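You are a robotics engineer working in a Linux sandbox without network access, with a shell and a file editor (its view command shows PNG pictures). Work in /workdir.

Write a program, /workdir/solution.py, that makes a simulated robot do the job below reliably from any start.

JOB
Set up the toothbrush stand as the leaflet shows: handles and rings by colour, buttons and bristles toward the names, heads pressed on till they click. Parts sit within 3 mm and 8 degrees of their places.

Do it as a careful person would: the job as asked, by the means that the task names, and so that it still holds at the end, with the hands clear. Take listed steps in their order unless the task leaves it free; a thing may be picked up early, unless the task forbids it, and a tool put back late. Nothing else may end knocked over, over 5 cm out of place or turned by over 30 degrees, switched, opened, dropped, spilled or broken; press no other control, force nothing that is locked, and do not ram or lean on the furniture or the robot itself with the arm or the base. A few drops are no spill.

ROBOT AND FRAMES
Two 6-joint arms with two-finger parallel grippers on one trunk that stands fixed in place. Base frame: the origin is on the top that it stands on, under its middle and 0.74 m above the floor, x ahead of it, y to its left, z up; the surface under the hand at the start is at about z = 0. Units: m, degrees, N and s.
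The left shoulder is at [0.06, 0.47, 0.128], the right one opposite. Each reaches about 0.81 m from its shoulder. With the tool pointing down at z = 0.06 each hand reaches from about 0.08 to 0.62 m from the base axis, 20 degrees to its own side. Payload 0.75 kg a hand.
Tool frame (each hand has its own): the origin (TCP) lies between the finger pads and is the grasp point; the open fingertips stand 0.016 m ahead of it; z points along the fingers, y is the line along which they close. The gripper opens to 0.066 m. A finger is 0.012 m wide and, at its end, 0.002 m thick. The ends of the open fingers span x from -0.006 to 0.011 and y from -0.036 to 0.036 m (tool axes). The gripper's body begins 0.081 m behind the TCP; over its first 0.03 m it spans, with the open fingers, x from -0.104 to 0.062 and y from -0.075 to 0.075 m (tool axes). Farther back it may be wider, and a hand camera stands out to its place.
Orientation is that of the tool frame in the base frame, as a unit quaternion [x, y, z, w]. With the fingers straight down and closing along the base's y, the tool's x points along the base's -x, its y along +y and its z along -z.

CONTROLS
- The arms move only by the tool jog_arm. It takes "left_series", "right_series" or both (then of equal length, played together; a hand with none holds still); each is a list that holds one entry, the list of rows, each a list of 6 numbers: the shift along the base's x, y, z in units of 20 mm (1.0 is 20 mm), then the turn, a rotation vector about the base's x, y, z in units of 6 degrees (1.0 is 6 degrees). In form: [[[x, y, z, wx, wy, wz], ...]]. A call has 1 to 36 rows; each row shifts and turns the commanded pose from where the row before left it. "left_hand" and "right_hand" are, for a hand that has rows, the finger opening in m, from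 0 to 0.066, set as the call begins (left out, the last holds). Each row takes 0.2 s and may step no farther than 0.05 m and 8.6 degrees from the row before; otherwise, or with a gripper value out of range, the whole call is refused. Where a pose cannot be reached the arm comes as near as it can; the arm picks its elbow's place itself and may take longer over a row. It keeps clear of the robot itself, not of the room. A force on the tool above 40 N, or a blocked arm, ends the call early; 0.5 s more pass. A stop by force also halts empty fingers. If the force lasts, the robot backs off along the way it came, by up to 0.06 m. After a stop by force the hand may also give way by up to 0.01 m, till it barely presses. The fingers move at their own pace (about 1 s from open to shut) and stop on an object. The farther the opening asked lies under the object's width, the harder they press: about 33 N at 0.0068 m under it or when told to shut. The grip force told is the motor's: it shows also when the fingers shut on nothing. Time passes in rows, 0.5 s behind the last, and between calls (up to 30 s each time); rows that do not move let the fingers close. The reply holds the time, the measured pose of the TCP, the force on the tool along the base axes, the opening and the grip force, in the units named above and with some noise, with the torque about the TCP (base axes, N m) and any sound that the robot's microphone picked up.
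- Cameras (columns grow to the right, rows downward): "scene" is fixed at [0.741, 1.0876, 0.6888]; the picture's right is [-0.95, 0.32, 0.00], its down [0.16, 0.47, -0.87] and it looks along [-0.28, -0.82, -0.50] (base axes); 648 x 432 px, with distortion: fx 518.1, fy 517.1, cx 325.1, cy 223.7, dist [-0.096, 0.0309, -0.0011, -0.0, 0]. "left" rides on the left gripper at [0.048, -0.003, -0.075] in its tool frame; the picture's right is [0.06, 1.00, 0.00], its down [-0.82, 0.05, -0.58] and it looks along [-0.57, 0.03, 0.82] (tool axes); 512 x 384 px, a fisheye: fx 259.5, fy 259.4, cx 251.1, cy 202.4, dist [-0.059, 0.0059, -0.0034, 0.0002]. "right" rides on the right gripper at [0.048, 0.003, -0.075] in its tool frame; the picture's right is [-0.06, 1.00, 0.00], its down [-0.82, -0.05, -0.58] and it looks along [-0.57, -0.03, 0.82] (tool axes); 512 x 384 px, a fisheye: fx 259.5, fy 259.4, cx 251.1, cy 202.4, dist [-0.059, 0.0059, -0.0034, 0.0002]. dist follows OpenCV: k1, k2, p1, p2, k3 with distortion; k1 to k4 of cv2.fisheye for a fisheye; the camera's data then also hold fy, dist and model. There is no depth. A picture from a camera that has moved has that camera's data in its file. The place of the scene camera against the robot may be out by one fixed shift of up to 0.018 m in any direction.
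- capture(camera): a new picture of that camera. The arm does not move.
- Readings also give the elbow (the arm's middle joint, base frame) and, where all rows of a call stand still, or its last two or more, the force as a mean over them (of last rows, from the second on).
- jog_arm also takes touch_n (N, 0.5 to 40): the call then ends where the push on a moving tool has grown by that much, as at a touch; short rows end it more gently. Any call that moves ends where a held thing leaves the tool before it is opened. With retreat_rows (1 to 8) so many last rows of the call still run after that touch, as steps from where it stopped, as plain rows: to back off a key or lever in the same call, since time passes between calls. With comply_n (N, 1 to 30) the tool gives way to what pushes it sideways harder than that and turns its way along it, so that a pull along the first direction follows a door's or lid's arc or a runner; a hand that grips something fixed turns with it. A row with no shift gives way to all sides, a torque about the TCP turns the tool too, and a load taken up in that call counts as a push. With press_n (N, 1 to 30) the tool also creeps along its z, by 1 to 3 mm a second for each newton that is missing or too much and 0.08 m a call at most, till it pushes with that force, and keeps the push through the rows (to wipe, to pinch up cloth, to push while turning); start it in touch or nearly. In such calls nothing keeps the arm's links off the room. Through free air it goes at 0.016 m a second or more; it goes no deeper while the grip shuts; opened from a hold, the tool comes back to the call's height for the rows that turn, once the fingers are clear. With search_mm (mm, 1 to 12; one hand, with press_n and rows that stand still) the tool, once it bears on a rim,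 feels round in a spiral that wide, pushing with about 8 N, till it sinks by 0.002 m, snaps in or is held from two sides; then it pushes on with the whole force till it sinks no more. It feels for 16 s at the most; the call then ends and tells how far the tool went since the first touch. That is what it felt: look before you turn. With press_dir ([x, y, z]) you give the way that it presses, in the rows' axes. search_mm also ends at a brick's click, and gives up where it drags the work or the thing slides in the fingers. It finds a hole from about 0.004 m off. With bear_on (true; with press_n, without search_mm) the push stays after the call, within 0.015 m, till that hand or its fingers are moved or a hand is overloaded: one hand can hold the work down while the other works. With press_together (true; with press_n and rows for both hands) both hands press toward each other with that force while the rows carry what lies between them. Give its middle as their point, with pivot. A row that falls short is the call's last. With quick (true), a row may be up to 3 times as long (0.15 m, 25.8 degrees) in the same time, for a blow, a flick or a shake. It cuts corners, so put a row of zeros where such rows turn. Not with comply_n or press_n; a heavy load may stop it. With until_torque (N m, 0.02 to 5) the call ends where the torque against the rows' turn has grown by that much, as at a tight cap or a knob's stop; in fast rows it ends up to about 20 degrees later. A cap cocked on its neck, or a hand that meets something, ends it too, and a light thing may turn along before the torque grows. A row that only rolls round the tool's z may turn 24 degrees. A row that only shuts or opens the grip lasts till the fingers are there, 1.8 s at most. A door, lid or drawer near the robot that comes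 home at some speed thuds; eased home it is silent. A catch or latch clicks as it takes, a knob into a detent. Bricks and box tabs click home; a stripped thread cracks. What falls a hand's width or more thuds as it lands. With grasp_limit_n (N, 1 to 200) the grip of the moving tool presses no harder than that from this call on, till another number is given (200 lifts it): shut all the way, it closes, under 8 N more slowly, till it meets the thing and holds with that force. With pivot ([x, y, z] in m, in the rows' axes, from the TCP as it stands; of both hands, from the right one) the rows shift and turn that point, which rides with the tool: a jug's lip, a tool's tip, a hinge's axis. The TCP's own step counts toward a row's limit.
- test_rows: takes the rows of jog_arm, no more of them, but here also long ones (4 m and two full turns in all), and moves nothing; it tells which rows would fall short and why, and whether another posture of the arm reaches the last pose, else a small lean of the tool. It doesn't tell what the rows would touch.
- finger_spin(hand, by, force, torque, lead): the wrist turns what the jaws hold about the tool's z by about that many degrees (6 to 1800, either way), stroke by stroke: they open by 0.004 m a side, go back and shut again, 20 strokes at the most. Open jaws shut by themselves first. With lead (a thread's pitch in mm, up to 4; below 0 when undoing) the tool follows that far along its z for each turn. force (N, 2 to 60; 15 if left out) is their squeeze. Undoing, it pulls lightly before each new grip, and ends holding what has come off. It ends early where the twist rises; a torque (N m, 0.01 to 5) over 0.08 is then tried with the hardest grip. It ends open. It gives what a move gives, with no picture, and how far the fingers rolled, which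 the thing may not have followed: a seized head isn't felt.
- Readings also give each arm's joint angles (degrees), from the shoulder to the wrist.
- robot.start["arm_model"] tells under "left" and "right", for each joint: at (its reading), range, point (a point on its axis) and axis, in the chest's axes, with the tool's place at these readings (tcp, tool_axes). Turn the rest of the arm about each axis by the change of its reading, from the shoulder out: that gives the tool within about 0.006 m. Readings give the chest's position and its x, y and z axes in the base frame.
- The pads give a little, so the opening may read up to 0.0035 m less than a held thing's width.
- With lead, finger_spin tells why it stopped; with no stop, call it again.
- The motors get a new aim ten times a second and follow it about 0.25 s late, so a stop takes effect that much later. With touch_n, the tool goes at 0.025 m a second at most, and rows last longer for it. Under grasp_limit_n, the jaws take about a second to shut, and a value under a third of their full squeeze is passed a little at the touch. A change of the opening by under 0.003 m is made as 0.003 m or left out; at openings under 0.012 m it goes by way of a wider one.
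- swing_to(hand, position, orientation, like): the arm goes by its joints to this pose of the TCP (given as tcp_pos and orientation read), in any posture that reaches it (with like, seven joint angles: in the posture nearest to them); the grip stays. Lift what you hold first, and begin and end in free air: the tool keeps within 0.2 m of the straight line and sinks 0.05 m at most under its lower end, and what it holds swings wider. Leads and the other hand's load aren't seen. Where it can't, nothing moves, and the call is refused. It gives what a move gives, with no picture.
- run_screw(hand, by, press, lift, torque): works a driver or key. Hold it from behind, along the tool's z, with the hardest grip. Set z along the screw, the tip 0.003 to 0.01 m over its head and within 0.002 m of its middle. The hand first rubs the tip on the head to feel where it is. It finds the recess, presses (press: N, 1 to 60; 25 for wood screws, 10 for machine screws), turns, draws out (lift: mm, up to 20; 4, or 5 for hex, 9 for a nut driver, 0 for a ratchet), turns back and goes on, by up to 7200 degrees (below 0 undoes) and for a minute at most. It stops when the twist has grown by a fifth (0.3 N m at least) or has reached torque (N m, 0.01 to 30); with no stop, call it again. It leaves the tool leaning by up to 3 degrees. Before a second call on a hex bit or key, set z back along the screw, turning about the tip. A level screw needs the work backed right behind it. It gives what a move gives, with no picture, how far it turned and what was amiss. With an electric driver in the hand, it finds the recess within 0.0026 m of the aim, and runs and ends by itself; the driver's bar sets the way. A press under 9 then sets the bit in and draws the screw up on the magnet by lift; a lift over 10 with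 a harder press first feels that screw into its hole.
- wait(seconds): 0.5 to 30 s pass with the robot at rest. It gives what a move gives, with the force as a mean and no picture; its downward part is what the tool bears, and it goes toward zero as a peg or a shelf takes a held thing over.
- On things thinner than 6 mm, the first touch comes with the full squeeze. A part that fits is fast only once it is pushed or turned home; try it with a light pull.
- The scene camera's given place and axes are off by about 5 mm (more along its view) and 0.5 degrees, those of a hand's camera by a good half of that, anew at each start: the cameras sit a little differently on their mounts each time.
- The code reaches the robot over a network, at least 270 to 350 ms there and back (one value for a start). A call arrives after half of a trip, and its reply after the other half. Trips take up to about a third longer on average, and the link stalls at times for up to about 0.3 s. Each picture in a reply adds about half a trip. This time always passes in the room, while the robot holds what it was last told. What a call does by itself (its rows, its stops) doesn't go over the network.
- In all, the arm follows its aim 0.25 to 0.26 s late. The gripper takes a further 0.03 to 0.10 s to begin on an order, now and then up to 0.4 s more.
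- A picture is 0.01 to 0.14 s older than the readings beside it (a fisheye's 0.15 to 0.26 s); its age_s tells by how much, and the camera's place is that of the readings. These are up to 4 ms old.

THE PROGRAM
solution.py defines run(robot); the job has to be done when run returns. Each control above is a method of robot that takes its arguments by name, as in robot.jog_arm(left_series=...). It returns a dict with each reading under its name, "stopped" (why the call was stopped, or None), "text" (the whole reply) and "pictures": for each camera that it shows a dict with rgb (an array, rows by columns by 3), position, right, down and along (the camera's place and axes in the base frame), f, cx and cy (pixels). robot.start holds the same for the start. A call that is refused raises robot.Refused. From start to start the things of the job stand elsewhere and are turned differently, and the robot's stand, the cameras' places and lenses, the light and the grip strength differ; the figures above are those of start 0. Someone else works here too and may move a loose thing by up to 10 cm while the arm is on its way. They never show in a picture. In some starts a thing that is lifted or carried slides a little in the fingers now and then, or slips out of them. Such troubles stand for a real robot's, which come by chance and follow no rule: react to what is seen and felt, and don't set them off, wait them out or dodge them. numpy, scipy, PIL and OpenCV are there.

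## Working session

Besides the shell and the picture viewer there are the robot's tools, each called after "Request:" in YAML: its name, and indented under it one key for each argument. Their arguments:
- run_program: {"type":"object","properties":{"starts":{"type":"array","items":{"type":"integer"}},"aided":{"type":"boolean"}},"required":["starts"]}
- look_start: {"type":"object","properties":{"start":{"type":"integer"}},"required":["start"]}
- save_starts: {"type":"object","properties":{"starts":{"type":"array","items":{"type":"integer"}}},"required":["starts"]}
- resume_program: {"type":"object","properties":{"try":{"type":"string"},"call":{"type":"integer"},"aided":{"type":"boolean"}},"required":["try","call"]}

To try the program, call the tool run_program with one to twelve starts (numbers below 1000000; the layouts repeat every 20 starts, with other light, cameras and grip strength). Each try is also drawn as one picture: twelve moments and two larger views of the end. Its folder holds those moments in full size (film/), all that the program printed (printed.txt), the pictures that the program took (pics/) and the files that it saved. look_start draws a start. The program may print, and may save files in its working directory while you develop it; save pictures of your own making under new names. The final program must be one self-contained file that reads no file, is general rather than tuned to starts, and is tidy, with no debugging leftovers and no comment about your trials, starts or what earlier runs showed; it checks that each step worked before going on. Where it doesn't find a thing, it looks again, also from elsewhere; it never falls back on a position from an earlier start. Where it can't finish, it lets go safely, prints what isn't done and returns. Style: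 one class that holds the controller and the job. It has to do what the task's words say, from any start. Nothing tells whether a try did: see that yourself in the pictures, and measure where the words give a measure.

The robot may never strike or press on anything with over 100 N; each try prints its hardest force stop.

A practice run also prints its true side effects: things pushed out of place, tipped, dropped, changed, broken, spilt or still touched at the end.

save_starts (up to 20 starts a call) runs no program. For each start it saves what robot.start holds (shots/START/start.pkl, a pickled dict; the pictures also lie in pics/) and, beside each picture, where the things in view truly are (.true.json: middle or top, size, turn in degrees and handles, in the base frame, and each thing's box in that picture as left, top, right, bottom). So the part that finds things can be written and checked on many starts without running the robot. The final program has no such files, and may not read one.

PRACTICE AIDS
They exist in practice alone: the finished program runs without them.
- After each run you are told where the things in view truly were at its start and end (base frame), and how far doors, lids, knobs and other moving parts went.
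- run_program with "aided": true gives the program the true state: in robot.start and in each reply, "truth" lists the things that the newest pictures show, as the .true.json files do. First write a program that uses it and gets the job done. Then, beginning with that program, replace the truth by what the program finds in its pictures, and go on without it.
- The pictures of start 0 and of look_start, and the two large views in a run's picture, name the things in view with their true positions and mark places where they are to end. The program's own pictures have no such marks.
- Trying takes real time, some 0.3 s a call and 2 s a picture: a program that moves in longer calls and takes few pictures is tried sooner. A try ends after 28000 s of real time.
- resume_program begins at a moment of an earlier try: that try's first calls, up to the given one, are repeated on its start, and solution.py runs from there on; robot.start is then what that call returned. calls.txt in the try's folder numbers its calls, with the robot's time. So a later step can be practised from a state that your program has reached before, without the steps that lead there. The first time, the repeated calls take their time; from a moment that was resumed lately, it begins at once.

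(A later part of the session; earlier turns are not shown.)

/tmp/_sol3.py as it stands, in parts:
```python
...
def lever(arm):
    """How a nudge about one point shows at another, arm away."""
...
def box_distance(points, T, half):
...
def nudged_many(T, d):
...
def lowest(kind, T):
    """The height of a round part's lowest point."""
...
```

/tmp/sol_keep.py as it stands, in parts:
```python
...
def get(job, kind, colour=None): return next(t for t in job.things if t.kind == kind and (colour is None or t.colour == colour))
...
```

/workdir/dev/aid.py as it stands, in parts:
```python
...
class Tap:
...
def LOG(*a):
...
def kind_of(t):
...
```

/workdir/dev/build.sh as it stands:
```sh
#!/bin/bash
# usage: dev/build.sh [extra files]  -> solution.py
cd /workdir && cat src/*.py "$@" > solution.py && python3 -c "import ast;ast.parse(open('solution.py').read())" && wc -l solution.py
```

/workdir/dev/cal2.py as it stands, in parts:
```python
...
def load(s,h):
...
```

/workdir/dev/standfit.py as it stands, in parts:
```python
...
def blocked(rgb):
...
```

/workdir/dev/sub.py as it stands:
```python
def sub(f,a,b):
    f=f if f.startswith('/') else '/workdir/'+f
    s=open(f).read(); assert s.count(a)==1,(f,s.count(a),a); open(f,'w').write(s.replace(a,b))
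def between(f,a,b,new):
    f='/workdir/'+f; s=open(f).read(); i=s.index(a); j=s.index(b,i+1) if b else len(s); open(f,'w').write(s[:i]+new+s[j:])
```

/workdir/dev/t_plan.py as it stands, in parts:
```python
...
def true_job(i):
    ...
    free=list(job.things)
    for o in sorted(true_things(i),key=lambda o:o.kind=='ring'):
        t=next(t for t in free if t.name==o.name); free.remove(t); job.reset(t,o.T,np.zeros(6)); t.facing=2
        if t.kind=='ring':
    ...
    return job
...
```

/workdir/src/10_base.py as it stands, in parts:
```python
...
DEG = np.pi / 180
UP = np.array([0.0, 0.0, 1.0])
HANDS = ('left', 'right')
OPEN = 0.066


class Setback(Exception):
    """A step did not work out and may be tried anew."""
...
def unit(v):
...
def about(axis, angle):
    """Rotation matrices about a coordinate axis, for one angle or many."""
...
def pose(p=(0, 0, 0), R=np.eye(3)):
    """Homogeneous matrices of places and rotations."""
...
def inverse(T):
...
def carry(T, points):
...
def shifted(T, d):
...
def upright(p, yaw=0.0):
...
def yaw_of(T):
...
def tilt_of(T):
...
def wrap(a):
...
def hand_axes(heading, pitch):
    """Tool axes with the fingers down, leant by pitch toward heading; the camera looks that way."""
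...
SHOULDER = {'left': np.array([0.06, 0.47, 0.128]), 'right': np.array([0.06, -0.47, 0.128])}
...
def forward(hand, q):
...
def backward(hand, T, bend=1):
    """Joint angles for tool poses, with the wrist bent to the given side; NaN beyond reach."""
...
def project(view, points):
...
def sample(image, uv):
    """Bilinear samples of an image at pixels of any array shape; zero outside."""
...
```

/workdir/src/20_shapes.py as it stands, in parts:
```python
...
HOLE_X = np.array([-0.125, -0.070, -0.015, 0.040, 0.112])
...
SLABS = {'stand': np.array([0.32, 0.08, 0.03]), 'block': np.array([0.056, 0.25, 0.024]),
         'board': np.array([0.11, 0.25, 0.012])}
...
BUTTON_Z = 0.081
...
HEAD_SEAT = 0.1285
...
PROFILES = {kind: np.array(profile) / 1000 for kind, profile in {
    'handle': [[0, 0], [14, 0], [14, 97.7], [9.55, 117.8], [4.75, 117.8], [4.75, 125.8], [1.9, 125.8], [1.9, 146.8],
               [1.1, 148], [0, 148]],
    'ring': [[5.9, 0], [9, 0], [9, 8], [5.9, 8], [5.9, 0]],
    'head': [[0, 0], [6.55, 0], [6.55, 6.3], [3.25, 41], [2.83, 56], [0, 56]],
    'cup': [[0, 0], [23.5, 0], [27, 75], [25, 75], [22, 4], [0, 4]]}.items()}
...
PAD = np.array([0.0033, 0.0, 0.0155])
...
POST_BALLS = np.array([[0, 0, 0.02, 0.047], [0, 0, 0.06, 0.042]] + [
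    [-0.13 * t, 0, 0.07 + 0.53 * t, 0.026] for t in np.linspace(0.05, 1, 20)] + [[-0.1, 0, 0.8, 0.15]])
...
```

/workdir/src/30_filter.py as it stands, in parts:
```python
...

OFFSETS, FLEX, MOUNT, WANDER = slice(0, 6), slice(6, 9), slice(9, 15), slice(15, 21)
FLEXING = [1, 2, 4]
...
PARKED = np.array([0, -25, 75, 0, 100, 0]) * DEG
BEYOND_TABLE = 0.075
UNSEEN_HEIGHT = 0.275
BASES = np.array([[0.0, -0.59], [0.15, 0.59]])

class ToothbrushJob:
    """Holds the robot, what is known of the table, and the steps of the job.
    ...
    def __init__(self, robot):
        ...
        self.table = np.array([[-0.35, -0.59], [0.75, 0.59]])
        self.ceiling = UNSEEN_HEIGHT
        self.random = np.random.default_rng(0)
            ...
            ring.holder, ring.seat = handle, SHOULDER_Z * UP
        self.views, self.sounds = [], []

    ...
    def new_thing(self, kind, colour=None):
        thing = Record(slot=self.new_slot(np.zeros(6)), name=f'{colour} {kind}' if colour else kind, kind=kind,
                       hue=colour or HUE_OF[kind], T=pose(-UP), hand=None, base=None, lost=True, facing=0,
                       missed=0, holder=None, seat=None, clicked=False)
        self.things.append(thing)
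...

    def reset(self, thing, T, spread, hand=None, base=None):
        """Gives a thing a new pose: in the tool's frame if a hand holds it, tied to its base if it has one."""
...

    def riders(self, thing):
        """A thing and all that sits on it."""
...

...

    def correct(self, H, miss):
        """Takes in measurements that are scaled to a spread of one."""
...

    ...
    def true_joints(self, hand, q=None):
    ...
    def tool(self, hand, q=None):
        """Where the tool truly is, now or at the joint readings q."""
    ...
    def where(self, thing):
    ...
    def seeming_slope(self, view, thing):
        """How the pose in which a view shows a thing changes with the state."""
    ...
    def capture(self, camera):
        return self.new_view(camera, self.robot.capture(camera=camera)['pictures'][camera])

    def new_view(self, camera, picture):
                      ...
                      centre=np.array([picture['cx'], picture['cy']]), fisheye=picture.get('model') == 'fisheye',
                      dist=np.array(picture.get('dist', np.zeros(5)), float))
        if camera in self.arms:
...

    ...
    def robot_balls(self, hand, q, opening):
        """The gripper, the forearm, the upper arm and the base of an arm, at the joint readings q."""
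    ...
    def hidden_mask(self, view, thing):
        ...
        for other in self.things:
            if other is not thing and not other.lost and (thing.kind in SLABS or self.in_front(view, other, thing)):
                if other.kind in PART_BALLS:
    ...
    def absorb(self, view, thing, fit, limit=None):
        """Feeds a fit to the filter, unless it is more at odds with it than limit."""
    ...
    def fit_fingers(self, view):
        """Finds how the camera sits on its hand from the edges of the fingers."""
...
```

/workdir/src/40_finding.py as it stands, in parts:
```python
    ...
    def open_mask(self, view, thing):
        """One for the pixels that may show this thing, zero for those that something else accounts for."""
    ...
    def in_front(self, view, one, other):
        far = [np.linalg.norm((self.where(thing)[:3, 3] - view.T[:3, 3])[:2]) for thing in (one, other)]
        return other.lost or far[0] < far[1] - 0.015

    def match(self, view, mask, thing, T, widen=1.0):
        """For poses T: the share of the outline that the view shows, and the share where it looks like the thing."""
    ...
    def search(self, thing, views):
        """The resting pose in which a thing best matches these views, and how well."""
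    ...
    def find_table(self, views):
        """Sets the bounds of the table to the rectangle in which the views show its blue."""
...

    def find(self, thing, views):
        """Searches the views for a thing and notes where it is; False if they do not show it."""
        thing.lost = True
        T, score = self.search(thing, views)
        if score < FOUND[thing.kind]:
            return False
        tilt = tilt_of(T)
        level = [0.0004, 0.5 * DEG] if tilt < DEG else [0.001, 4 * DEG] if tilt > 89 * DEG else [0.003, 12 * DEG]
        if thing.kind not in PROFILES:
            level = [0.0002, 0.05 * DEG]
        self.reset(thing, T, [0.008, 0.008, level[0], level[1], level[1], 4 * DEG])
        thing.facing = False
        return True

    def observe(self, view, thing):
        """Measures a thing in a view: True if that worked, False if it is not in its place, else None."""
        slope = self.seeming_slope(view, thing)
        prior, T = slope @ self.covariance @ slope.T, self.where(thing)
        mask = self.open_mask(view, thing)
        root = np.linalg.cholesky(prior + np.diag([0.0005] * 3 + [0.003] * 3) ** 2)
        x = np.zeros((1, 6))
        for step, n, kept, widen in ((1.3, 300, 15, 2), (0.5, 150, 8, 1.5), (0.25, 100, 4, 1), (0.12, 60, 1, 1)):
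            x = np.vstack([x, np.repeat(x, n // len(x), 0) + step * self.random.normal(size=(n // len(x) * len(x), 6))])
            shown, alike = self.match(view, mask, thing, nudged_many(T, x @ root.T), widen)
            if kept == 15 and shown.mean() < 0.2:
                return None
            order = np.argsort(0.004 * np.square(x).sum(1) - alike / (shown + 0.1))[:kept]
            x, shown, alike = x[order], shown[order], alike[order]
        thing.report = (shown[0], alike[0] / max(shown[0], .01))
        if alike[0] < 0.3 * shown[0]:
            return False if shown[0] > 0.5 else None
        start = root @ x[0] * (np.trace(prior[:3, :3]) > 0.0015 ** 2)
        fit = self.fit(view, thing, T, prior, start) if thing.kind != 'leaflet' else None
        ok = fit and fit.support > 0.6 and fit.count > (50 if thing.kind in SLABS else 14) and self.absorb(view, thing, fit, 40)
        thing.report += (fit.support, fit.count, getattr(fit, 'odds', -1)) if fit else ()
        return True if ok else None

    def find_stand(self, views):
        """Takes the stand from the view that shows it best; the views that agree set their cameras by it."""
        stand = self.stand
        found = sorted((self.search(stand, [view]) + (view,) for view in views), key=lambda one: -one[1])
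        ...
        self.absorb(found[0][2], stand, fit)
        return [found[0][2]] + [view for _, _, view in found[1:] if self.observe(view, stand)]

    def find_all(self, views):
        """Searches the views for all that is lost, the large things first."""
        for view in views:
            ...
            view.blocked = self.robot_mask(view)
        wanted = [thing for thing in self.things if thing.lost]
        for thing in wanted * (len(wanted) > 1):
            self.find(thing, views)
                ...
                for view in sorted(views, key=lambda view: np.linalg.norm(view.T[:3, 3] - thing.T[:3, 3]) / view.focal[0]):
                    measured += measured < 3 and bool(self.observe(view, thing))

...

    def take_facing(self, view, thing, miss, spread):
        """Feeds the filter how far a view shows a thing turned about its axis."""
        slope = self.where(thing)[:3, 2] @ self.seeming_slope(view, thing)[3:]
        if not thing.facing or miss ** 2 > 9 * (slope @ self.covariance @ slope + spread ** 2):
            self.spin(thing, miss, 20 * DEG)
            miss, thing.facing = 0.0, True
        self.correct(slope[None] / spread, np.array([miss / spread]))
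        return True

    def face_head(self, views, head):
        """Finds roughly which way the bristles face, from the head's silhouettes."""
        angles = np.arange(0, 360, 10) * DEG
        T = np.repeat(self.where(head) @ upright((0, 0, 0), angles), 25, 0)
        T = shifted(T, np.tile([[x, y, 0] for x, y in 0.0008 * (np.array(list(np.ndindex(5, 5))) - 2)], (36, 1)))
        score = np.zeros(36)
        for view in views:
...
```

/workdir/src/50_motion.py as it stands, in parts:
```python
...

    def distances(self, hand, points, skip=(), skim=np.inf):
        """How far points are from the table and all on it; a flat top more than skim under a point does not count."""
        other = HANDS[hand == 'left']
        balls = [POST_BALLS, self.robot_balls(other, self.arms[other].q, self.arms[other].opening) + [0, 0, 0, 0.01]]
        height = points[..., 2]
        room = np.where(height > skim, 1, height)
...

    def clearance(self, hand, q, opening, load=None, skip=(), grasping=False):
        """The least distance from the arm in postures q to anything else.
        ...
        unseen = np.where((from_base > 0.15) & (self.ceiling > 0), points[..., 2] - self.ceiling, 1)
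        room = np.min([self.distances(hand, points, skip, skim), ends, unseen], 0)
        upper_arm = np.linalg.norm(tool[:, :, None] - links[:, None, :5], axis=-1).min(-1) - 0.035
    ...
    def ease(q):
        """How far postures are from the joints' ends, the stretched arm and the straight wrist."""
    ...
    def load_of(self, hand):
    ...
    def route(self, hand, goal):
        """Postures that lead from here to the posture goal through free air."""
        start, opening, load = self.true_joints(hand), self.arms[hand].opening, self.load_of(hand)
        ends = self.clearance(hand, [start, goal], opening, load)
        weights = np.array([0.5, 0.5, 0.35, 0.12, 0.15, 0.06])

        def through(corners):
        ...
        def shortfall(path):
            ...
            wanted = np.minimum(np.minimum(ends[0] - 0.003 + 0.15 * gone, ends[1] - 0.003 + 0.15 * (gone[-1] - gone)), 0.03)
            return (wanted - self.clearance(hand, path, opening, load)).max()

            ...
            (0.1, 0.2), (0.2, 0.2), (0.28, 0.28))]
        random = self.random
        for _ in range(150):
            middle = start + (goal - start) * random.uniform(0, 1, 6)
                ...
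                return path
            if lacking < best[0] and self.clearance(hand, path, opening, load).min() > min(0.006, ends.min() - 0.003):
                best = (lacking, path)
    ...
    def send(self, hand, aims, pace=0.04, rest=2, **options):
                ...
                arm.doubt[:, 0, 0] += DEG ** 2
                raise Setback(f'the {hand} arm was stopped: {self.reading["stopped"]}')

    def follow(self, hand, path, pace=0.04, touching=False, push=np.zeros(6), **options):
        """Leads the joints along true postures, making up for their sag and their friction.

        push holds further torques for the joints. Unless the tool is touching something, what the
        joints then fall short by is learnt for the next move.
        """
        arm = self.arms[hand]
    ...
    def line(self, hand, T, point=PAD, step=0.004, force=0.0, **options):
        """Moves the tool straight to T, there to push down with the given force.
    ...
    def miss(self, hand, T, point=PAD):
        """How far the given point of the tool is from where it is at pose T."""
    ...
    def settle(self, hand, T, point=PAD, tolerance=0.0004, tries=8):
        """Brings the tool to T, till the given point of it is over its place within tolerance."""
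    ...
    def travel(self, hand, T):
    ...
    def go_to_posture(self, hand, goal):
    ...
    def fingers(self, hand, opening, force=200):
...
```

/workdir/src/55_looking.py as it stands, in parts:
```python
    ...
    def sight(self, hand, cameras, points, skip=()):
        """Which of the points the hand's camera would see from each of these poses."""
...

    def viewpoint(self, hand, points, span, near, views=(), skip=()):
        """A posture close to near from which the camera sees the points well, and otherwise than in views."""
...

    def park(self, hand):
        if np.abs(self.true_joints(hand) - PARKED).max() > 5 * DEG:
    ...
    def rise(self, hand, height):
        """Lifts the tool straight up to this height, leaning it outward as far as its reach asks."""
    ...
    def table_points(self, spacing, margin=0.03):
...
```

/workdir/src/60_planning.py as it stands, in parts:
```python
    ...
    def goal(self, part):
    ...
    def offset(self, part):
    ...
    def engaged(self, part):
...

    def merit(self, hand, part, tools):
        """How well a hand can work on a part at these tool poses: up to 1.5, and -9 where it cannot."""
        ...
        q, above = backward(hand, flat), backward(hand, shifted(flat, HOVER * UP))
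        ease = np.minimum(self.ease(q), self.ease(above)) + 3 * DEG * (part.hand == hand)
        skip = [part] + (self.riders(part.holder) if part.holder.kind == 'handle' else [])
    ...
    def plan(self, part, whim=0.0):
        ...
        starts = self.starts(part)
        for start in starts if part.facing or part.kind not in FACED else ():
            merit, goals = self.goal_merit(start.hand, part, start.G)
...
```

```bash
cd /workdir && df -h . | tail -1 && ls runs/016_start24 runs/016_start24/pics | head -30 && python3 - <<'E'
exec(open('/workdir/dev/sub.py').read())
f='src/30_filter.py'
sub(f,"""lost=True, facing=0,
                       missed=0, holder=None, seat=None, clicked=False)""","""lost=True, fits=0, facing=0,
                       verdict=HIDDEN, missed=0, rest=None, holder=None, seat=None, clicked=False)""")
sub(f,"OFFSETS, FLEX,","FITTED, THERE, HIDDEN, GONE = 'fitted', 'there', 'hidden', 'gone'\nOFFSETS, FLEX,")
between(f,"    def riders(","    def correct(",'''    def relocate(self, thing, T, spread, base):
        """Notes that a thing has come to rest at T, and all that sits on it with it."""
        moved = T @ inverse(thing.rest if thing.hand else thing.T)
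        self.reset(thing, T, spread, base=base)
        for rider in self.riders(thing)[1:]:
            self.reset(rider, moved @ rider.T, [0.001] * 3 + [DEG] * 3, base=rider.base)

    def riders(self, thing):
        """A thing and all that sits on it."""
        return [thing] + [rider for other in self.things if other.base is thing for rider in self.riders(other)]

    def loosen(self, thing, spread):
        """Doubts the pose of a thing along with those of its riders; a held thing turns about the pads."""
        ties = np.zeros((len(self.covariance), 6))
        for rider in [thing] if thing.hand else self.riders(thing):
            ties[rider.slot] = lever(rider.T[:3, 3] - (PAD if thing.hand else thing.T[:3, 3])) * spread
        self.covariance += ties @ ties.T

''')
sub(f,"""dist=np.array(picture.get('dist', np.zeros(5)), float))""","""dist=np.array(picture.get('dist', np.zeros(5)), float), veto=False)""")
sub(f,"""        return self.new_view(camera, self.robot.capture(camera=camera)['pictures'][camera])
""","""        view = self.new_view(camera, self.robot.capture(camera=camera)['pictures'][camera])
        self.views = self.views[-13:] + [view]
        return view
""")
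sub(f,"""            if other is not thing and not other.lost and (thing.kind in SLABS or self.in_front(view, other, thing)):""",
"""            if other is not thing and not other.lost and (thing.kind in SLABS or self.in_front(view, other, thing)):""")
f='src/40_finding.py'
sub(f,"""        far = [np.linalg.norm((self.where(thing)[:3, 3] - view.T[:3, 3])[:2]) for thing in (one, other)]
        return other.lost or far[0] < far[1] - 0.015
""","""        \"\"\"Whether one thing may hide some of the other.\"\"\"
        places = np.array([self.where(thing)[:3, 3] for thing in (one, other)]) - view.T[:3, 3]
        if np.linalg.norm((places[0] - places[1])[:2]) < 0.015:
            return other.lost or places[0, 2] > places[1, 2]
        return other.lost or np.linalg.norm(places[0, :2]) < np.linalg.norm(places[1, :2]) - 0.015 or bool(one.hand)
""")
between(f,"    def find(self","    def find_stand(",'''    def find(self, thing, views):
        """Searches the views for a thing and notes where it is; False if they do not show it."""
        thing.lost = True
        T, score = self.search(thing, views)
        if score < FOUND[thing.kind]:
            return False
        tilt = tilt_of(T)
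        level = [0.0004, 0.5 * DEG] if tilt < DEG else [0.001, 4 * DEG] if tilt > 89 * DEG else [0.003, 12 * DEG]
        if thing.kind not in PROFILES:
            level = [0.0002, 0.05 * DEG]
        if thing.kind in ('block', 'board') and T[:3, 0] @ thing.T[:3, 0] < 0:
            T = T @ upright((0, 0, 0), np.pi)
        under = [slab for slab in (self.stand, self.board, self.block) if thing.kind in PROFILES and not slab.lost
                 and box_distance(T[:3, 3], slab.T, SLABS[slab.kind] * [0.5, 0.5, 1]) < 0.001]
        self.relocate(thing, T, [0.008, 0.008, level[0], level[1], level[1], 4 * DEG], under[0] if under else None)
        thing.fits = thing.facing = 0
        return True

    def observe(self, view, thing, support=0.6):
        """Measures a thing in a view and tells how that went."""
        slope = self.seeming_slope(view, thing)
        prior, T = slope @ self.covariance @ slope.T, self.where(thing)
        mask = self.open_mask(view, thing)
        root = np.linalg.cholesky(prior + np.diag([0.0005] * 3 + [0.003] * 3) ** 2)
        x = np.zeros((1, 6))
        for step, n, kept, widen in ((1.3, 300, 15, 2), (0.5, 150, 8, 1.5), (0.25, 100, 4, 1), (0.12, 60, 1, 1)):
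            x = np.vstack([x, np.repeat(x, n // len(x), 0) + step * self.random.normal(size=(n // len(x) * len(x), 6))])
            shown, alike = self.match(view, mask, thing, nudged_many(T, x @ root.T), widen)
            if kept == 15 and shown.mean() < 0.2:
                x, shown, alike = 0 * x, 0 * shown, 0 * alike
                break
            order = np.argsort(0.004 * np.square(x).sum(1) - alike / (shown + 0.1))[:kept]
            x, shown, alike = x[order], shown[order], alike[order]
        verdict = THERE if alike[0] > 0.3 * shown[0] else GONE if shown[0] > 0.5 else HIDDEN
        thing.report = (shown[0], alike[0] / max(shown[0], .01))
        if thing.kind == 'leaflet' or (verdict != THERE and not thing.hand):
            return verdict
        fit = self.fit(view, thing, T, prior, root @ x[0] * (np.trace(prior[:3, :3]) > 0.0015 ** 2))
        good = fit and fit.support > support + 0.1 * (verdict != THERE) and fit.count > (50 if thing.kind in SLABS else 14)
        good = good and self.absorb(view, thing, fit, 40)
        thing.report += (fit.support, fit.count, getattr(fit, 'odds', -1)) if fit else ()
        return FITTED if good else verdict

''')
sub(f,"if self.observe(view, stand)]","if self.observe(view, stand) == FITTED]")
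sub(f,"measured += measured < 3 and bool(self.observe(view, thing))","measured += measured < 3 and self.observe(view, thing) == FITTED")
between(f,"    def take_facing(","    def face_head(",'''    def take_facing(self, view, thing, miss, spread):
        """Feeds the filter how far a view shows a thing turned about its axis; views that agree add to its facing."""
        slope = self.where(thing)[:3, 2] @ self.seeming_slope(view, thing)[3:]
        if thing.facing and miss ** 2 < 9 * (slope @ self.covariance @ slope + spread ** 2):
            thing.facing = min(thing.facing + 1, 3)
        elif thing.facing > 1:
            thing.facing -= 1
            return False
        else:
            self.spin(thing, miss, 20 * DEG)
            miss, thing.facing = 0.0, 1
        self.correct(slope[None] / spread, np.array([miss / spread]))
        return True

''')
f='src/50_motion.py'
sub(f,"def distances(self, hand, points, skip=(), skim=np.inf):","def distances(self, hand, points, skip=(), skim=np.inf, beside=PARKED):")
sub(f,"""        \"\"\"How far points are from the table and all on it; a flat top more than skim under a point does not count.\"\"\"
        other = HANDS[hand == 'left']
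        balls = [POST_BALLS, self.robot_balls(other, self.arms[other].q, self.arms[other].opening) + [0, 0, 0, 0.01]]
""","""        \"\"\"How far points are from the table, all on it and the other arm in the posture beside.

        A flat top more than skim under a point does not count.
        \"\"\"
        balls = [POST_BALLS, self.robot_balls(OTHER[hand], beside, OPEN) + [0, 0, 0, 0.01]]
""")
sub(f,"skip=(), grasping=False):","skip=(), grasping=False, beside=PARKED):")
sub(f,"self.distances(hand, points, skip, skim), ends","self.distances(hand, points, skip, skim, beside), ends")
sub(f,"""        start, opening, load = self.true_joints(hand), self.arms[hand].opening, self.load_of(hand)
        ends = self.clearance(hand, [start, goal], opening, load)
        weights = np.array([0.5, 0.5, 0.35, 0.12, 0.15, 0.06])
""","""        start, weights = self.true_joints(hand), np.array([0.5, 0.5, 0.35, 0.12, 0.15, 0.06])

        def room(q):
            return self.clearance(hand, q, self.arms[hand].opening, self.load_of(hand), beside=self.arms[OTHER[hand]].q)
""")
sub(f,"(wanted - self.clearance(hand, path, opening, load)).max()","(wanted - room(path)).max()")
sub(f,"self.clearance(hand, path, opening, load).min() > min","room(path).min() > min")
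sub(f,"        random = self.random\n        for _ in range(150):","        random, ends = self.random, room([start, goal])\n        for _ in range(150):")
sub(f,"""                raise Setback(f'the {hand} arm was stopped: {self.reading["stopped"]}')
""","""                raise Setback(f'the {hand} arm was stopped: {self.reading["stopped"]}')
            if self.has_dropped(hand):
                raise Setback(f'the {arm.load.name} slipped out')

    def has_dropped(self, hand):
        arm = self.arms[hand]
        return bool(arm.load) and (arm.opening < 0.003 or 'left the tool' in str(self.reading['stopped']))
""")
sub('src/10_base.py',"OPEN = 0.066\n","OTHER = {'left': 'right', 'right': 'left'}\nOPEN = 0.066\n")
f='src/55_looking.py'
between(f,"    def viewpoint(","    def park(",'''    def viewpoint(self, hand, points, span, near=None, views=(), skip=(), normals=None):
        """A posture from which the camera sees the points well, and otherwise than in views.

        It is close to the posture near, if one is given, and faces the points' normals, if they have any.
        """
        n, random, mount = 4500, self.random, self.mount(hand)
        home = self.true_joints(hand) if near is None else near
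        R = hand_axes(random.uniform(-np.pi, np.pi, n), random.uniform(-35, 65, n) * DEG) @ about(0, random.normal(0, 0.2, n))
        R[::4] = Rotation.from_rotvec(random.normal(0, 0.2, (len(R[::4]), 3))).as_matrix() @ forward(hand, home)[:3, :3]
        ray = unit(np.c_[random.uniform(-0.5, 0.5, n), random.uniform(-0.55, -0.15, n), np.ones(n)]) @ mount[:3, :3].T
        reach = np.einsum('nij,nj->ni', R, mount[:3, 3] + ray * random.uniform(*span, (n, 1)))
        aimed = random.integers(len(points), size=n)
        tools = pose(points[aimed] - reach, R)
        cameras, q = tools @ mount, backward(hand, tools)
        toward = cameras[:, None, :3, 3] - points
        worth = np.exp(-(0.3 if near is None else 1) * np.linalg.norm((q - home) * [1, 1, 1, 0.6, 0.6, 0.3], axis=1))
        worth = worth[:, None] / (0.1 + np.linalg.norm(toward, axis=-1))
        toward = unit(toward)
        if normals is not None:
            worth = worth * np.clip((toward * normals).sum(-1) - 0.6, 0, 0.35)
        for view in views:
            shown = sample(1 - view.blocked.astype(np.float32), project(view, points)) > 0.5
            worth = worth * (1 - 0.8 * shown * np.maximum((toward * unit(view.T[:3, 3] - points)).sum(-1), 0) ** 4)
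        order = np.flatnonzero((self.ease(q) > 0) & (worth.sum(1) > 0))
        order = order[np.argsort(-worth[order].sum(1) * random.uniform(0.4, 1, len(order)))][:400]
        if len(order):
            order = order[self.clearance(hand, q[order], self.arms[hand].opening, self.load_of(hand)) > 0.02][:60]
        if not len(order):
            return None
        worth = (worth[order] * self.sight(hand, cameras[order], points, skip)).sum(1)
        return q[order[worth.argmax()]] if worth.max() > 0 else None

    def look(self, hand, points, span, **wishes):
        """Goes to a good viewpoint and takes a picture; None where there is none."""
        q = self.viewpoint(hand, points, span, **wishes)
        if q is None:
            return None
        self.park(OTHER[hand])
        self.go_to_posture(hand, q)
        return self.capture(hand)

''')
f='src/60_planning.py'
sub(f,"for start in starts if part.facing or part.kind not in FACED else ():","for start in starts if part.fits and (part.facing > 1 or part.kind not in FACED) else ():")
E
cat > src/57_tracking.py <<'E'

    # ------------------------------------------------------------ keeping track of things

    def measure(self, view, thing):
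        """Observes a thing; if the view does not fit, tries whether it has slid a little."""
        verdict = self.observe(view, thing)
        if verdict in (FITTED, HIDDEN) or thing.kind == 'leaflet':
            return verdict
        kept = self.covariance.copy()
        slide = SLIDE_IN_HAND if thing.hand else SLIDE_IN_SEAT if thing.base and thing.kind != 'ring' else SLIDE_ON_TABLE
        for scale in (1, 3):
            self.loosen(thing, scale * slide)
            if self.observe(view, thing, 0.72) == FITTED:
                return FITTED
        self.covariance = kept
        return verdict

    def track(self, view, *wanted):
        """Measures the wanted things and all else that a view shows close by; raises a setback if one is gone."""
        eye = view.T[:3, 3]
        far = [np.linalg.norm(self.where(thing)[:3, 3] - eye) / (0.3 if thing.kind in PROFILES else 0.6) for thing in self.things]
        rank = [(not thing.hand, thing.kind not in SLABS, thing not in wanted, d) for thing, d in zip(self.things, far)]
        for i in sorted(range(len(rank)), key=rank.__getitem__):
            thing = self.things[i]
            thing.verdict = HIDDEN
            seated_ring = thing.kind == 'ring' and thing.base is thing.holder
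            if thing.lost or (thing.base and thing.base.lost) or seated_ring or (far[i] > 1 and thing not in wanted):
                continue
            if thing.hand:
                self.loosen(thing, 0.1 * SLIDE_IN_HAND)
            urgent = thing in wanted or thing.hand or thing.kind in SLABS
            thing.verdict = self.measure(view, thing) if urgent else self.observe(view, thing)
            thing.fits += thing.verdict == FITTED
            if thing.verdict == FITTED or (thing.hand and thing.verdict != GONE):
                self.see_facing(view, thing)
            if thing.verdict == GONE:
                thing.missed += 3 if thing in wanted else 1
            elif thing.verdict != HIDDEN:
                thing.missed = 0
            if thing.missed > 2 and not thing.hand:
                thing.lost = view.veto = True
        if view.veto:
            self.views = [kept for kept in self.views if kept.veto]
            raise Setback('something is not where it was')

    def see_facing(self, view, thing):
        if thing.kind in FACED and tilt_of(self.where(thing)) < 15 * DEG:
            (self.see_button if thing.kind == 'handle' else self.see_bristles)(view, thing)

    def check(self, hand, *wanted):
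        self.track(self.capture(hand), *wanted)

    def features(self, thing):
        """Points of a thing that a view of it should show."""
        if thing.kind == 'stand':
            return carry(thing.T, np.c_[HOLE_X, np.zeros(5), np.full(5, 0.034)])
        return carry(thing.T, np.array([0.35, 0.7, 1.0])[:, None] * LENGTH[thing.kind] * UP)

    def facing_features(self, part):
        """Points and normals of the places where a part may show which way it faces."""
        if part.kind == 'head':
            return carry(part.T, [[0, 0, 0.092], [0, 0, 0.094]]), np.array([UP, UP])
        angles = np.zeros(1) if part.facing else np.arange(0, 360, 45) * DEG
        radial = np.c_[np.sin(angles), -np.cos(angles), 0 * angles]
        return carry(part.T, 0.017 * radial + BUTTON_Z * UP), unit(radial + 0.35 * UP) @ part.T[:3, :3].T

    def hands_for(self, point):
        return sorted(HANDS, key=lambda hand: abs(np.linalg.norm(point - SHOULDER[hand]) - 0.35))

    def study(self, part):
        """Looks at a part from close by, till two views agree on where it is and which way it faces."""
        views, hands = [], self.hands_for(part.T[:3, 3])
        unsettled = part.kind == 'ring' and part.base is not part.holder
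        for attempt in range(12):
            facing = part.kind in FACED and tilt_of(part.T) < 15 * DEG and part.facing < 2
            if part.fits > 1 and not facing and not unsettled:
                return
            points, normals = self.facing_features(part) if facing and attempt % 4 < 3 else (self.features(part), None)
            view = self.look(hands[attempt // 4 % 2], points, (0.12, 0.2 + 0.01 * attempt), views=views, normals=normals,
                             skip=self.riders(part) * (normals is None))
            if view is None:
                continue
            views.append(view)
            self.track(view, part)
            if len(views) in (2, 5) and (unsettled or not part.fits):
                unsettled = False
                if not self.find(part, views):
                    raise Setback(f'the {part.name} is not where it seemed to be')
                part.fits = sum(self.observe(seen, part) == FITTED for seen in views)
            if facing and part.kind == 'head' and not part.facing and len(views) > 1:
                self.face_head(views, part)
        if not part.fits:
            part.lost = True
            raise Setback(f'the {part.name} cannot be made out')

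    def locate(self):
        """Looks for what is lost: round where it was last, then all over the table."""
        for attempt in range(10):
            lost = [thing for thing in self.things if thing.lost and thing not in self.given_up]
            if lost and self.views:
                self.find_all(lost, self.views)
                lost = [thing for thing in lost if thing.lost]
            self.ceiling = max([HEIGHTS[thing.kind] for thing in lost], default=0)
            if not lost:
                return
            last, points = lost[0].T[:3, 3], self.table_points(0.04)
            close = np.linalg.norm((points - last)[:, :2], axis=1) < 0.1 + 0.04 * attempt
            points = points[close] if attempt < 6 and last[2] > -0.5 and close.any() else self.table_points(0.07)
            for hand in self.hands_for(last)[:1 + (attempt > 1)]:
                view = self.look(hand, points, (0.22, 0.4) if attempt < 4 else (0.3, 0.55), views=self.views)
                if view and not self.stand.lost:
                    self.observe(view, self.stand)
            if attempt == 2:
                self.capture('scene')
        self.given_up += lost
        self.ceiling = 0

    def survey(self):
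        """Lifts the hands, looks the table over from above, and sets both arms by the stand."""
        for hand in HANDS:
            self.fingers(hand, OPEN)
            self.rise(hand, HEIGHTS['leaflet'] + 0.05)
        for hand in HANDS:
            self.park(hand)
            self.fit_fingers(self.capture(hand))
        self.views = []
        self.find_table([self.capture('scene')])
        for attempt in range(6):
            place, score = max((self.search(self.stand, [view]) for view in self.views), key=lambda found: found[1])
            points = self.table_points(0.06)
            points = points[(np.abs(points[:, 1]) < 0.5) & (points[:, 0] > -0.1)]
            if score > FOUND['stand']:
                points = np.vstack([points[np.abs(points[:, 0] - place[0, 3]) < 0.3],
                                    carry(place, np.linspace([-0.16, 0, 0.035], [0.16, 0, 0.035], 40))])
            for hand in HANDS:
                for _ in range(1 if attempt else 3):
                    view = self.look(hand, points, (0.35, 0.6), views=[view for view in self.views if view.name == hand])
                    if view:
                        self.fit_fingers(view)
            agreed = [view.name for view in self.find_stand(self.views)]
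            if all(hand in agreed for hand in HANDS):
                break
        if self.stand.lost:
            raise Setback('the stand cannot be found')
        self.find_table(self.views)
        self.locate()
        heads = [head for head in self.heads if head.base is self.board]
        if sum(carry(inverse(self.board.T), head.T[:3, 3])[0] for head in heads) < 0:
            self.spin(self.board, np.pi, 0)
        for head in heads:
            self.spin(head, yaw_of(self.board.T) - yaw_of(head.T), 10 * DEG)

    def calibrate(self, hand):
        """Looks at the stand from several sides, which tells what is wrong in the arm's readings."""
        views = []
        for _ in range(4):
            view = self.look(hand, self.features(self.stand), (0.16, 0.3), views=views)
            if view:
                views.append(view)
                self.fit_fingers(view)
                self.track(view, self.stand)
E
cat > src/70_handling.py <<'E'

    # ------------------------------------------------------------ taking and putting

    def pick(self, part, plan):
        """Takes a part as planned, and lifts it unless it only needs turning or pushing where it sits."""
        hand, kind, arm = plan.hand, part.kind, self.arms[plan.hand]
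        part.T = plan.T
        grip = (carry(plan.G, PAD) * UP).clip(0, LENGTH[kind])
        planned = shifted(part.T @ plan.G, -carry(part.T, grip))

        def tool_at(height):
            return shifted(planned, carry(part.T, grip) + height * UP)

        self.park(OTHER[hand])
        self.fingers(hand, OPENING[kind])
        high = backward(hand, tool_at(2 * HOVER))
        if self.ease(high) > 0 and self.clearance(hand, high, arm.opening)[0] > 0.012:
            self.go_to_posture(hand, high)
            self.check(hand, part)
        self.travel(hand, tool_at(HOVER))
        self.check(hand, part)
        if self.merit(hand, part, tool_at(0), 4 * DEG) < 0:
            raise Setback(f'no room to take the {part.name}')
        self.line(hand, tool_at(0.012))
        self.check(hand, part)
        self.line(hand, tool_at(0.002))
        self.settle(hand, tool_at(0), tolerance=0.0007, tries=4)
        stays = plan.final and self.engaged(part) and abs(self.offset(part)[3]) < 30 * DEG
        self.fingers(hand, 0, SQUEEZE[kind])
        self.views = []
        if abs(arm.opening + 0.0015 - plan.width) > 0.004:
            part.fits = 0
            self.loosen(part, 2 * SLIDE_ON_TABLE)
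            raise Setback(f'the grip on the {part.name} is amiss')
        held = inverse(self.tool(hand)) @ part.T
        held[1, 3] -= carry(held, grip)[1]
        if part.base:
            self.loosen(part.base, 0.4 * SLIDE_ON_TABLE)
        part.rest, arm.load = part.T, part
        self.reset(part, held, [0.001, 0.0003, 0.001, 1.2 * DEG, 1.2 * DEG, 1.2 * DEG], hand)
        if not stays:
            self.line(hand, shifted(self.tool(hand), HOVER * UP), touching=True)
        self.check(hand, part)

    def let_go(self, part, T, spread, base=None):
        """Eases off, opens and lifts the hand; the part is then looked for at T."""
        hand, arm = part.hand, self.arms[part.hand]
        self.line(hand, self.tool(hand), touching=True)
        arm.load, self.views = None, []
        self.relocate(part, T, spread, base)
        part.fits, part.facing = 0, min(part.facing, 2)
        self.fingers(hand, OPENING[part.kind])
        self.line(hand, shifted(self.tool(hand), HOVER * UP), touching=True)
        self.check(hand)

    def set_down(self, part, target):
        """Puts the held part on the table."""
        hand = part.hand

        def tool_at(height):
            return shifted(target, height * UP) @ inverse(part.T)

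        self.travel(hand, tool_at(HOVER))
        self.check(hand)
        self.line(hand, tool_at(0.012), part.T[:3, 3])
        self.check(hand)
        self.line(hand, tool_at(0.003), part.T[:3, 3])
        for _ in range(3):
            self.line(hand, tool_at(-0.0015), part.T[:3, 3], step=0.002, touching=True)
            if lowest(part.kind, self.where(part)) < 0:
                break
        T, falls = self.where(part), tilt_of(target) > DEG
        spread = 0.005 if falls else 0.0015
        self.let_go(part, upright(carry(T, 0.004 * UP) * [1, 1, 0], yaw_of(T)), [spread, spread, 0.0002, 0.002, 0.002, 2 * DEG])

    def fit_in(self, part, target):
        """Brings the held part into its seat and lets it go there."""
        hand, kind, holder = part.hand, part.kind, part.holder
        spin = upright((0, 0, 0), yaw_of(target) - yaw_of(self.goal(part)))

        def tool_at(height, aside=np.zeros(3)):
            return shifted(self.goal(part) @ spin @ pose(height * UP), aside) @ inverse(part.T)

        if self.engaged(part):
            self.line(hand, tool_at(self.offset(part)[1] + 0.001, self.aside(part)), part.T[:3, 3], touching=True)
            self.push_down(part, tool_at)
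        else:
            self.aim_at_seat(part, backward(hand, tool_at(HOVER)))
            self.travel(hand, tool_at(HOVER))
            self.check(hand, holder)
            self.line(hand, tool_at(ENTRY[kind] + 0.008), part.T[:3, 3])
            self.feel_in(part, tool_at)
        if kind == 'head':
            self.press_on(part, tool_at)
        self.loosen(self.stand, 0.4 * SLIDE_ON_TABLE)
        if holder is not self.stand:
            self.loosen(holder, 0.3 * SLIDE_IN_SEAT)
        T = self.goal(part) @ upright((0, 0, 0), self.offset(part)[3])
        self.let_go(part, T, [0.0003, 0.0003, 0.001, 0.5 * DEG, 0.5 * DEG, 1.5 * DEG], holder)

    def aside(self, part):
        return (self.where(part) - self.goal(part))[:3, 3] * [1, 1, 0]

    def aim_at_seat(self, part, near):
        """Measures the hole or the shaft from postures close to the one in which the part will go there."""
        holder, views, fitted = part.holder, [], 0
        points = carry(self.goal(part), [[x, y, 0.024] for x, y in ((0, 0), (0.02, 0), (-0.02, 0), (0, 0.02), (0, -0.02))])
        if holder is not self.stand:
            points = carry(holder.T, np.array([[0.07], [0.1], [0.13], [0.146]]) * UP)
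        for attempt in range(6):
            view = self.look(part.hand, points, (0.13, 0.22 + 0.03 * attempt), near=near, views=views,
                             skip=self.riders(holder) * (holder is not self.stand))
            if view:
                views.append(view)
                self.track(view, holder)
                fitted += holder.verdict == FITTED
            if fitted > (holder is not self.stand):
                return
        if not fitted:
            holder.lost = True
            raise Setback(f'the {holder.name} cannot be made out')

    def feel_in(self, part, tool_at):
        """Lowers the part lightly at the likeliest place of its seat, again and again till it sinks in."""
        hand, entry, play = part.hand, ENTRY[part.kind], PLAY[part.kind]
        guesses = np.c_[self.random.normal(0, 1, (500, 2)) * self.random.choice([0.0007, 0.0018], (500, 1)), np.zeros(500)]
        catches = np.exp(-0.5 * np.square(guesses[:, None] - guesses).sum(-1) / (play ** 2 + 0.0004 ** 2))
        belief, aside = np.ones(len(guesses)), np.zeros(3)
        for trial in range(24):
            if trial % 4 == 0:
                self.line(hand, tool_at(entry + 0.003, aside), part.T[:3, 3])
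                self.check(hand, part.holder)
                if not self.is_known(part):
                    raise Setback(f'the {part.name} has moved in the fingers')
            self.settle(hand, tool_at(entry + 0.003, aside), part.T[:3, 3], 0.0003 + 0.3 * play, 4)
            self.line(hand, tool_at(entry - 0.005, aside), part.T[:3, 3], step=0.002, touching=True)
            tried = self.aside(part)
            if self.offset(part)[1] < entry - 0.002 and self.push_down(part, tool_at) < 0.5 * entry:
                return
            belief *= 1 - 0.85 * np.exp(-0.5 * np.square(guesses - tried).sum(1) / play ** 2)
            aside = guesses[(catches @ belief).argmax()]
            self.line(hand, shifted(self.tool(hand), (entry + 0.004 - self.offset(part)[1]) * UP), part.T[:3, 3], touching=True)
        raise Setback(f'the {part.name} does not go in')

    def push_down(self, part, tool_at):
        """Lowers a part that has entered its seat as far as it slides; tells how high over the seat it stays."""
        aside, above = self.aside(part), self.offset(part)[1]
        for _ in range(6):
            self.line(part.hand, tool_at(max(above - 0.007, -0.002), aside), part.T[:3, 3], step=0.002, touching=True)
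            before, above = above, self.offset(part)[1]
            if above < 0.0003 or above > before - 0.0012:
                break
        return above

    def press_on(self, head, tool_at):
        """Presses a head on, harder and harder, till it clicks."""
        aside, heard = self.aside(head), len(self.sounds)
        for force in range(8, 37, 4):
            self.line(head.hand, tool_at(-0.002, aside), head.T[:3, 3], force=force, touching=True)
            if any('snap' in sound or 'click' in sound for sound in self.sounds[heard - 3:]):
                head.clicked = True
                return

    def recover(self):
        """After a setback: notes what has dropped, opens empty hands and lifts them off the work."""
        for hand, arm in self.arms.items():
            part = arm.load
            if self.has_dropped(hand):
                self.relocate(part, pose(self.where(part)[:3, 3] * [1, 1, 0]), np.zeros(6), None)
                part.lost, arm.load, self.views = True, None, []
            if not arm.load and self.reading[hand + '_finger_force'] > 3:
                self.fingers(hand, arm.opening + 0.02)
            if self.clearance(hand, self.true_joints(hand), arm.opening, self.load_of(hand))[0] < 0.01 and not (
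                    arm.load and self.engaged(part)):
                self.rise(hand, self.tool(hand)[2, 3] + 0.03)
E
cat > src/80_job.py <<'E'

    # ------------------------------------------------------------ the job

    @staticmethod
    def is_known(part):
        return part.fits > 0 and part.missed < 3 and (part.facing > 1 or part.kind not in FACED)

    def in_place(self, part):
        if part.lost or part.hand:
            return False
        aside, above, lean, turned = self.offset(part)
        return (aside < 0.0025 and abs(above) < 0.0025 and lean < 5 * DEG and abs(turned) < 4.5 * DEG
                and (part.facing > 1 or part.kind not in FACED) and (part.clicked or part.kind != 'head'))

    def bring(self, part):
        """Works on a part till it is seen in its place; False if that does not come about."""
        setbacks, troubled = 0, False
        for _ in range(16):
            try:
                if troubled:
                    self.recover()
                troubled = False
                self.locate()
                if part.lost or part.holder.lost:
                    return False
                if not part.hand:
                    if not (part.kind == 'ring' and part.base is part.holder):
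                        self.study(part)
                    if self.in_place(part):
                        return True
                    self.pick(part, self.plan(part, 0.15 * setbacks))
                plan = self.plan(part, 0.15 * setbacks)
                (self.fit_in if plan.final else self.set_down)(part, plan.target)
            except Setback as setback:
                self.note(f'{part.name}: {setback}')
                setbacks, troubled = setbacks + 1, True
        return False

    def note(self, text):
        print(text)

    def do_job(self):
        self.survey()
        for hand in HANDS:
            self.calibrate(hand)
        worker = SHOULDER[self.hands_for(self.stand.T[:3, 3])[0]]
        handles = sorted(self.handles, key=lambda handle: -np.linalg.norm(self.goal(handle)[:3, 3] - worker))
        rings = [self.rings[self.handles.index(handle)] for handle in handles]
        for head, handle in zip(self.heads, handles):
            head.holder, head.seat = handle, HEAD_SEAT * UP
        for part in handles + rings + self.heads + [self.cup]:
            if not self.bring(part):
                print('Not done:', part.name)
        for hand in HANDS:
            self.park(hand)
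E
python3 - <<'E'
exec(open('/workdir/dev/sub.py').read())
sub('src/40_finding.py','''    def find_all(self, views):
        """Searches the views for all that is lost, the large things first."""''','''    def find_all(self, wanted, views):
        """Searches the views for these things; twice over, as each thing found explains some of what they show."""''')
sub('src/40_finding.py',"        wanted = [thing for thing in self.things if thing.lost]\n","")
sub('src/30_filter.py',"self.views, self.sounds = [], []","self.views, self.sounds, self.given_up = [], [], []")
sub('src/30_filter.py',"UNSEEN_HEIGHT = 0.275\n","""HEIGHTS = {'leaflet': 0.275, 'stand': 0.04, 'block': 0.04, 'board': 0.04, 'cup': 0.08, 'handle': 0.16, 'ring': 0.02, 'head': 0.095}
SLIDE_ON_TABLE = np.array([0.002, 0.002, 0.0001, 0.0005, 0.0005, 1.2 * DEG])
SLIDE_IN_SEAT = np.array([0.0007, 0.0007, 0.0015, DEG, DEG, DEG])
SLIDE_IN_HAND = np.array([0.002, 0.0003, 0.002, DEG, 3 * DEG, 1.5 * DEG])
""")
sub('src/30_filter.py',"self.ceiling = UNSEEN_HEIGHT","self.ceiling = HEIGHTS['leaflet']")
sub('src/60_planning.py',"def merit(self, hand, part, tools):","def merit(self, hand, part, tools, lenience=0.0):")
sub('src/60_planning.py',"+ 3 * DEG * (part.hand == hand)","+ max(lenience, 3 * DEG * (part.hand == hand))")
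sub('src/60_planning.py',"if part.fits and (part.facing > 1 or part.kind not in FACED) else ():","if self.is_known(part) else ():")
E
cat > dev/trace.py <<'E'


# ---- dev: tracing of the whole job
import functools, traceback, os, copy
def _truth_for(job, thing):
    L = [t for t in job.robot.last_truth if kind_of(t) == thing.kind and (thing.kind not in ('handle', 'ring') or t['name'].startswith(thing.hue))]
    c = carry(job.where(thing), [0, 0, LENGTH.get(thing.kind, 0) / 2])
    return min(L, key=lambda t: np.linalg.norm(np.array(t['centre']) - c), default=None), c
def _err(job, thing):
    t, c = _truth_for(job, thing); T = job.where(thing)
    if not t: return ''
    if thing.kind == 'head': c = carry(T, [0, -.0025, .04])
    if thing.kind in SLABS: c = carry(T, [0, 0, SLABS[thing.kind][2] / 2])
    if thing.kind == 'handle': c = carry(T, [0, 0, .074])
    if thing.kind == 'leaflet': c = c + .133 * UP
    s = 'e%s' % ((c - t['centre']) * 1e3).round().astype(int).tolist()
    if thing.kind in FACED + ('stand',): s += 'y%.0f' % (wrap(yaw_of(T) - t['yaw'] * DEG) / DEG)
    if t['tilt'] > 1 or tilt_of(T) > 2 * DEG: s += 't%.0f/%d' % (tilt_of(T) / DEG, t['tilt'])
    return s.replace(' ', '')
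def _short(job, t): return (t.hue[0] if t.kind in ('handle', 'ring') else '') + t.kind[:4] + (str(job.heads.index(t)) if t.kind == 'head' else '') + '*' * bool(t.hand)
def _arg(job, a):
    if isinstance(a, str): return a
    if isinstance(a, Record) and hasattr(a, 'kind'): return _short(job, a)
    return ''
def _wrap(name, after=None):
    inner = getattr(ToothbrushJob, name)
    def f(job, *a, **k):
        if not after: LOG('%d [%ds] %s' % (len(job.robot.log), time.time() - _T0, name), *[_arg(job, x) for x in a])
        r = inner(job, *a, **k)
        if after: after(job, r, *a, **k)
        return r
    setattr(ToothbrushJob, name, f)
_T0 = time.time(); _N = [0]
for _n in ('survey', 'calibrate', 'bring', 'study', 'pick', 'let_go', 'set_down', 'fit_in', 'feel_in', 'press_on', 'recover', 'push_down'): _wrap(_n)
def _plan(job, p, part, *a):
    LOG('   plan', _short(job, part), p.hand, 'final' if p.final else 'relay %s' % p.target[:2, 3].round(3), 'pitch', round(np.arccos(-p.G[2, 2]) / DEG * (-1 if p.G[2, 0] > 0 else 1)), 'w', p.width, 'worth %.2f' % p.worth)
_wrap('plan', _plan)
_wrap('find', lambda job, r, t, views: LOG('   find', _short(job, t), r, len(views), 'score %.2f' % job._score, t.T[:3, 3].round(3), _err(job, t) if r else ''))
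_wrap('search', lambda job, r, *a: setattr(job, '_score', r[1]))
def _facing(job, r, view, t, miss, spread): job._faces.append('%s:%+.0f~%.1f%s' % (_short(job, t), miss / DEG, spread / DEG, '' if r else '!'))
_wrap('take_facing', _facing)
_wrap('face_head', lambda job, r, views, h: LOG('   face_head %.2f' % r, _err(job, h)))
def _snap(job, camera):
    _N[0] += 1; os.makedirs('states', exist_ok=True)
    arms = {h: Record(**{k: v for k, v in vars(a).items() if k != 'view'}) for h, a in job.arms.items()}
    S = {k: v for k, v in vars(job).items() if k not in ('robot', 'views', 'arms', 'reading')}; S['arms'] = arms; S['reading'] = {k: v for k, v in job.reading.items() if k != 'pictures'}
    pic = dict(job.robot.picture); pic['rgb'] = cv2.imencode('.png', np.asarray(pic['rgb']))[1]
    pickle.dump(dict(state=S, cam=camera, picture=pic, truth=job.robot.last_truth, call=len(job.robot.log)), open('states/%03d.pkl' % _N[0], 'wb'))
_wrap('capture', lambda job, v, camera: _snap(job, camera))
_track = ToothbrushJob.track
def _tracked(job, view, *wanted):
    job._faces = []
    for t in job.things: t.report = ()
    try: _track(job, view, *wanted)
    finally:
        out = []
        for t in job.things:
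            if t.verdict != HIDDEN or t in wanted or t.hand:
                main = t in wanted or t.hand or t.kind == 'stand' or t.verdict == GONE
                rep = ','.join('%.2f' % x if i < 3 else '%d' % x for i, x in enumerate(t.report))
                out.append('%s:%s' % (_short(job, t), t.verdict[0].upper()) + ('(%s)%s' % (rep, _err(job, t)) if main else ''))
        LOG('   #%d %s' % (_N[0], view.name[0]), *out, *job._faces)
ToothbrushJob.track = _tracked
def _line(job, r, hand, T, point=PAD, step=0, force=0, touching=False, **k):
    part = job.arms[hand].load
    if touching and part and job.offset(part)[0] < .01:
        o = job.offset(part); LOG('      %d touch F%d aside %s above %.1f lean %.1f yaw %.1f miss %s' % (len(job.robot.log), force, (job.aside(part)[:2] * 1e3).round(1), o[1] * 1e3, o[2] / DEG, o[3] / DEG, (job.miss(hand, T, point) * 1e3).round(1)), job.reading[hand + '_ft_force'], job.reading[hand + '_gripper_width'])
_wrap('line', _line)
_wrap('fingers', lambda job, r, hand, w, *a: w == 0 and LOG('   shut', job.arms[hand].opening, job.reading[hand + '_finger_force']))
_wrap('in_place', lambda job, r, part: LOG('   in_place', _short(job, part), r, (np.array(job.offset(part)) * [1e3, 1e3, 57.3, 57.3]).round(1), part.facing, _err(job, part)))
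ToothbrushJob.note = lambda job, text: LOG('SETBACK', len(job.robot.log), text)
def run(robot):
    robot = Tap(robot); job = ToothbrushJob(robot); job._faces = []
    try: job.do_job()
    except Exception:
        LOG(traceback.format_exc()); print(traceback.format_exc()[-300:])
    LOG('END', len(robot.log), _N[0], '%ds' % (time.time() - _T0))
    pickle.dump(robot.log, open('log.pkl', 'wb'))
E
dev/build.sh dev/aid.py dev/trace.py; export OMP_NUM_THREADS=1; python3 dev/t_plan.py 8 2>&1 | tail -3
```

```text
/dev/vda        252G  2.5G   79G   4% /
runs/016_start24:
calls.txt
film
film.png
pics
printed.txt
rec.pkl
solution.py
trace.txt

runs/016_start24/pics:
000_left.json
000_left.png
000_right.json
000_right.png
000_scene.json
000_scene.png
008_left.json
008_left.png
011_right.json
011_right.png
012_scene.json
012_scene.png
015_left.json
015_left.png
019_left.json
019_left.png
022_left.json
022_left.png
028_right.json
2221 solution.py
8 362s h:L>0(1.02)L>15(1.10)L>15(1.10)L>15(1.10) h:L>15(1.10)L>15(1.10)L>15(1.10)L>15(1.10) h:L>15(1.10)L>15(1.10)L>15(1.10)L>15(1.10) h:L>15(1.10)L>15(1.10)L>15(1.10)L>15(1.10) r:L>10(1.07)L>10(1.07)L>0(1.07)L>0(1.07) r:R>10(1.07)L>10(1.07)L>0(1.07)L>0(1.07) r:R>10(1.07)R>10(1.07)L>10(1.07)L>10(1.07) r:R>10(1.07)R>0(1.07)R>0(1.07)L>0(1.07) h:R>30(1.00)L>10(1.10)L>10(1.10)L>10(1.10) h:R>10(1.10)L>10(1.10)L>10(1.10)L>10(1.10) h:R>10(1.10)R>10(1.10)R>10(1.10)L>10(1.10) h:R>10(1.10)R>10(1.10)R>10(1.10)R>10(1.10) c:R>15(1.10)R>15(1.10)R>15(1.10)R>15(1.10)
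```

```bash
cd /workdir && sed -i "s/t.facing=2/t.facing=t.fits=2/" dev/t_plan.py
```

```text
(no output)
```

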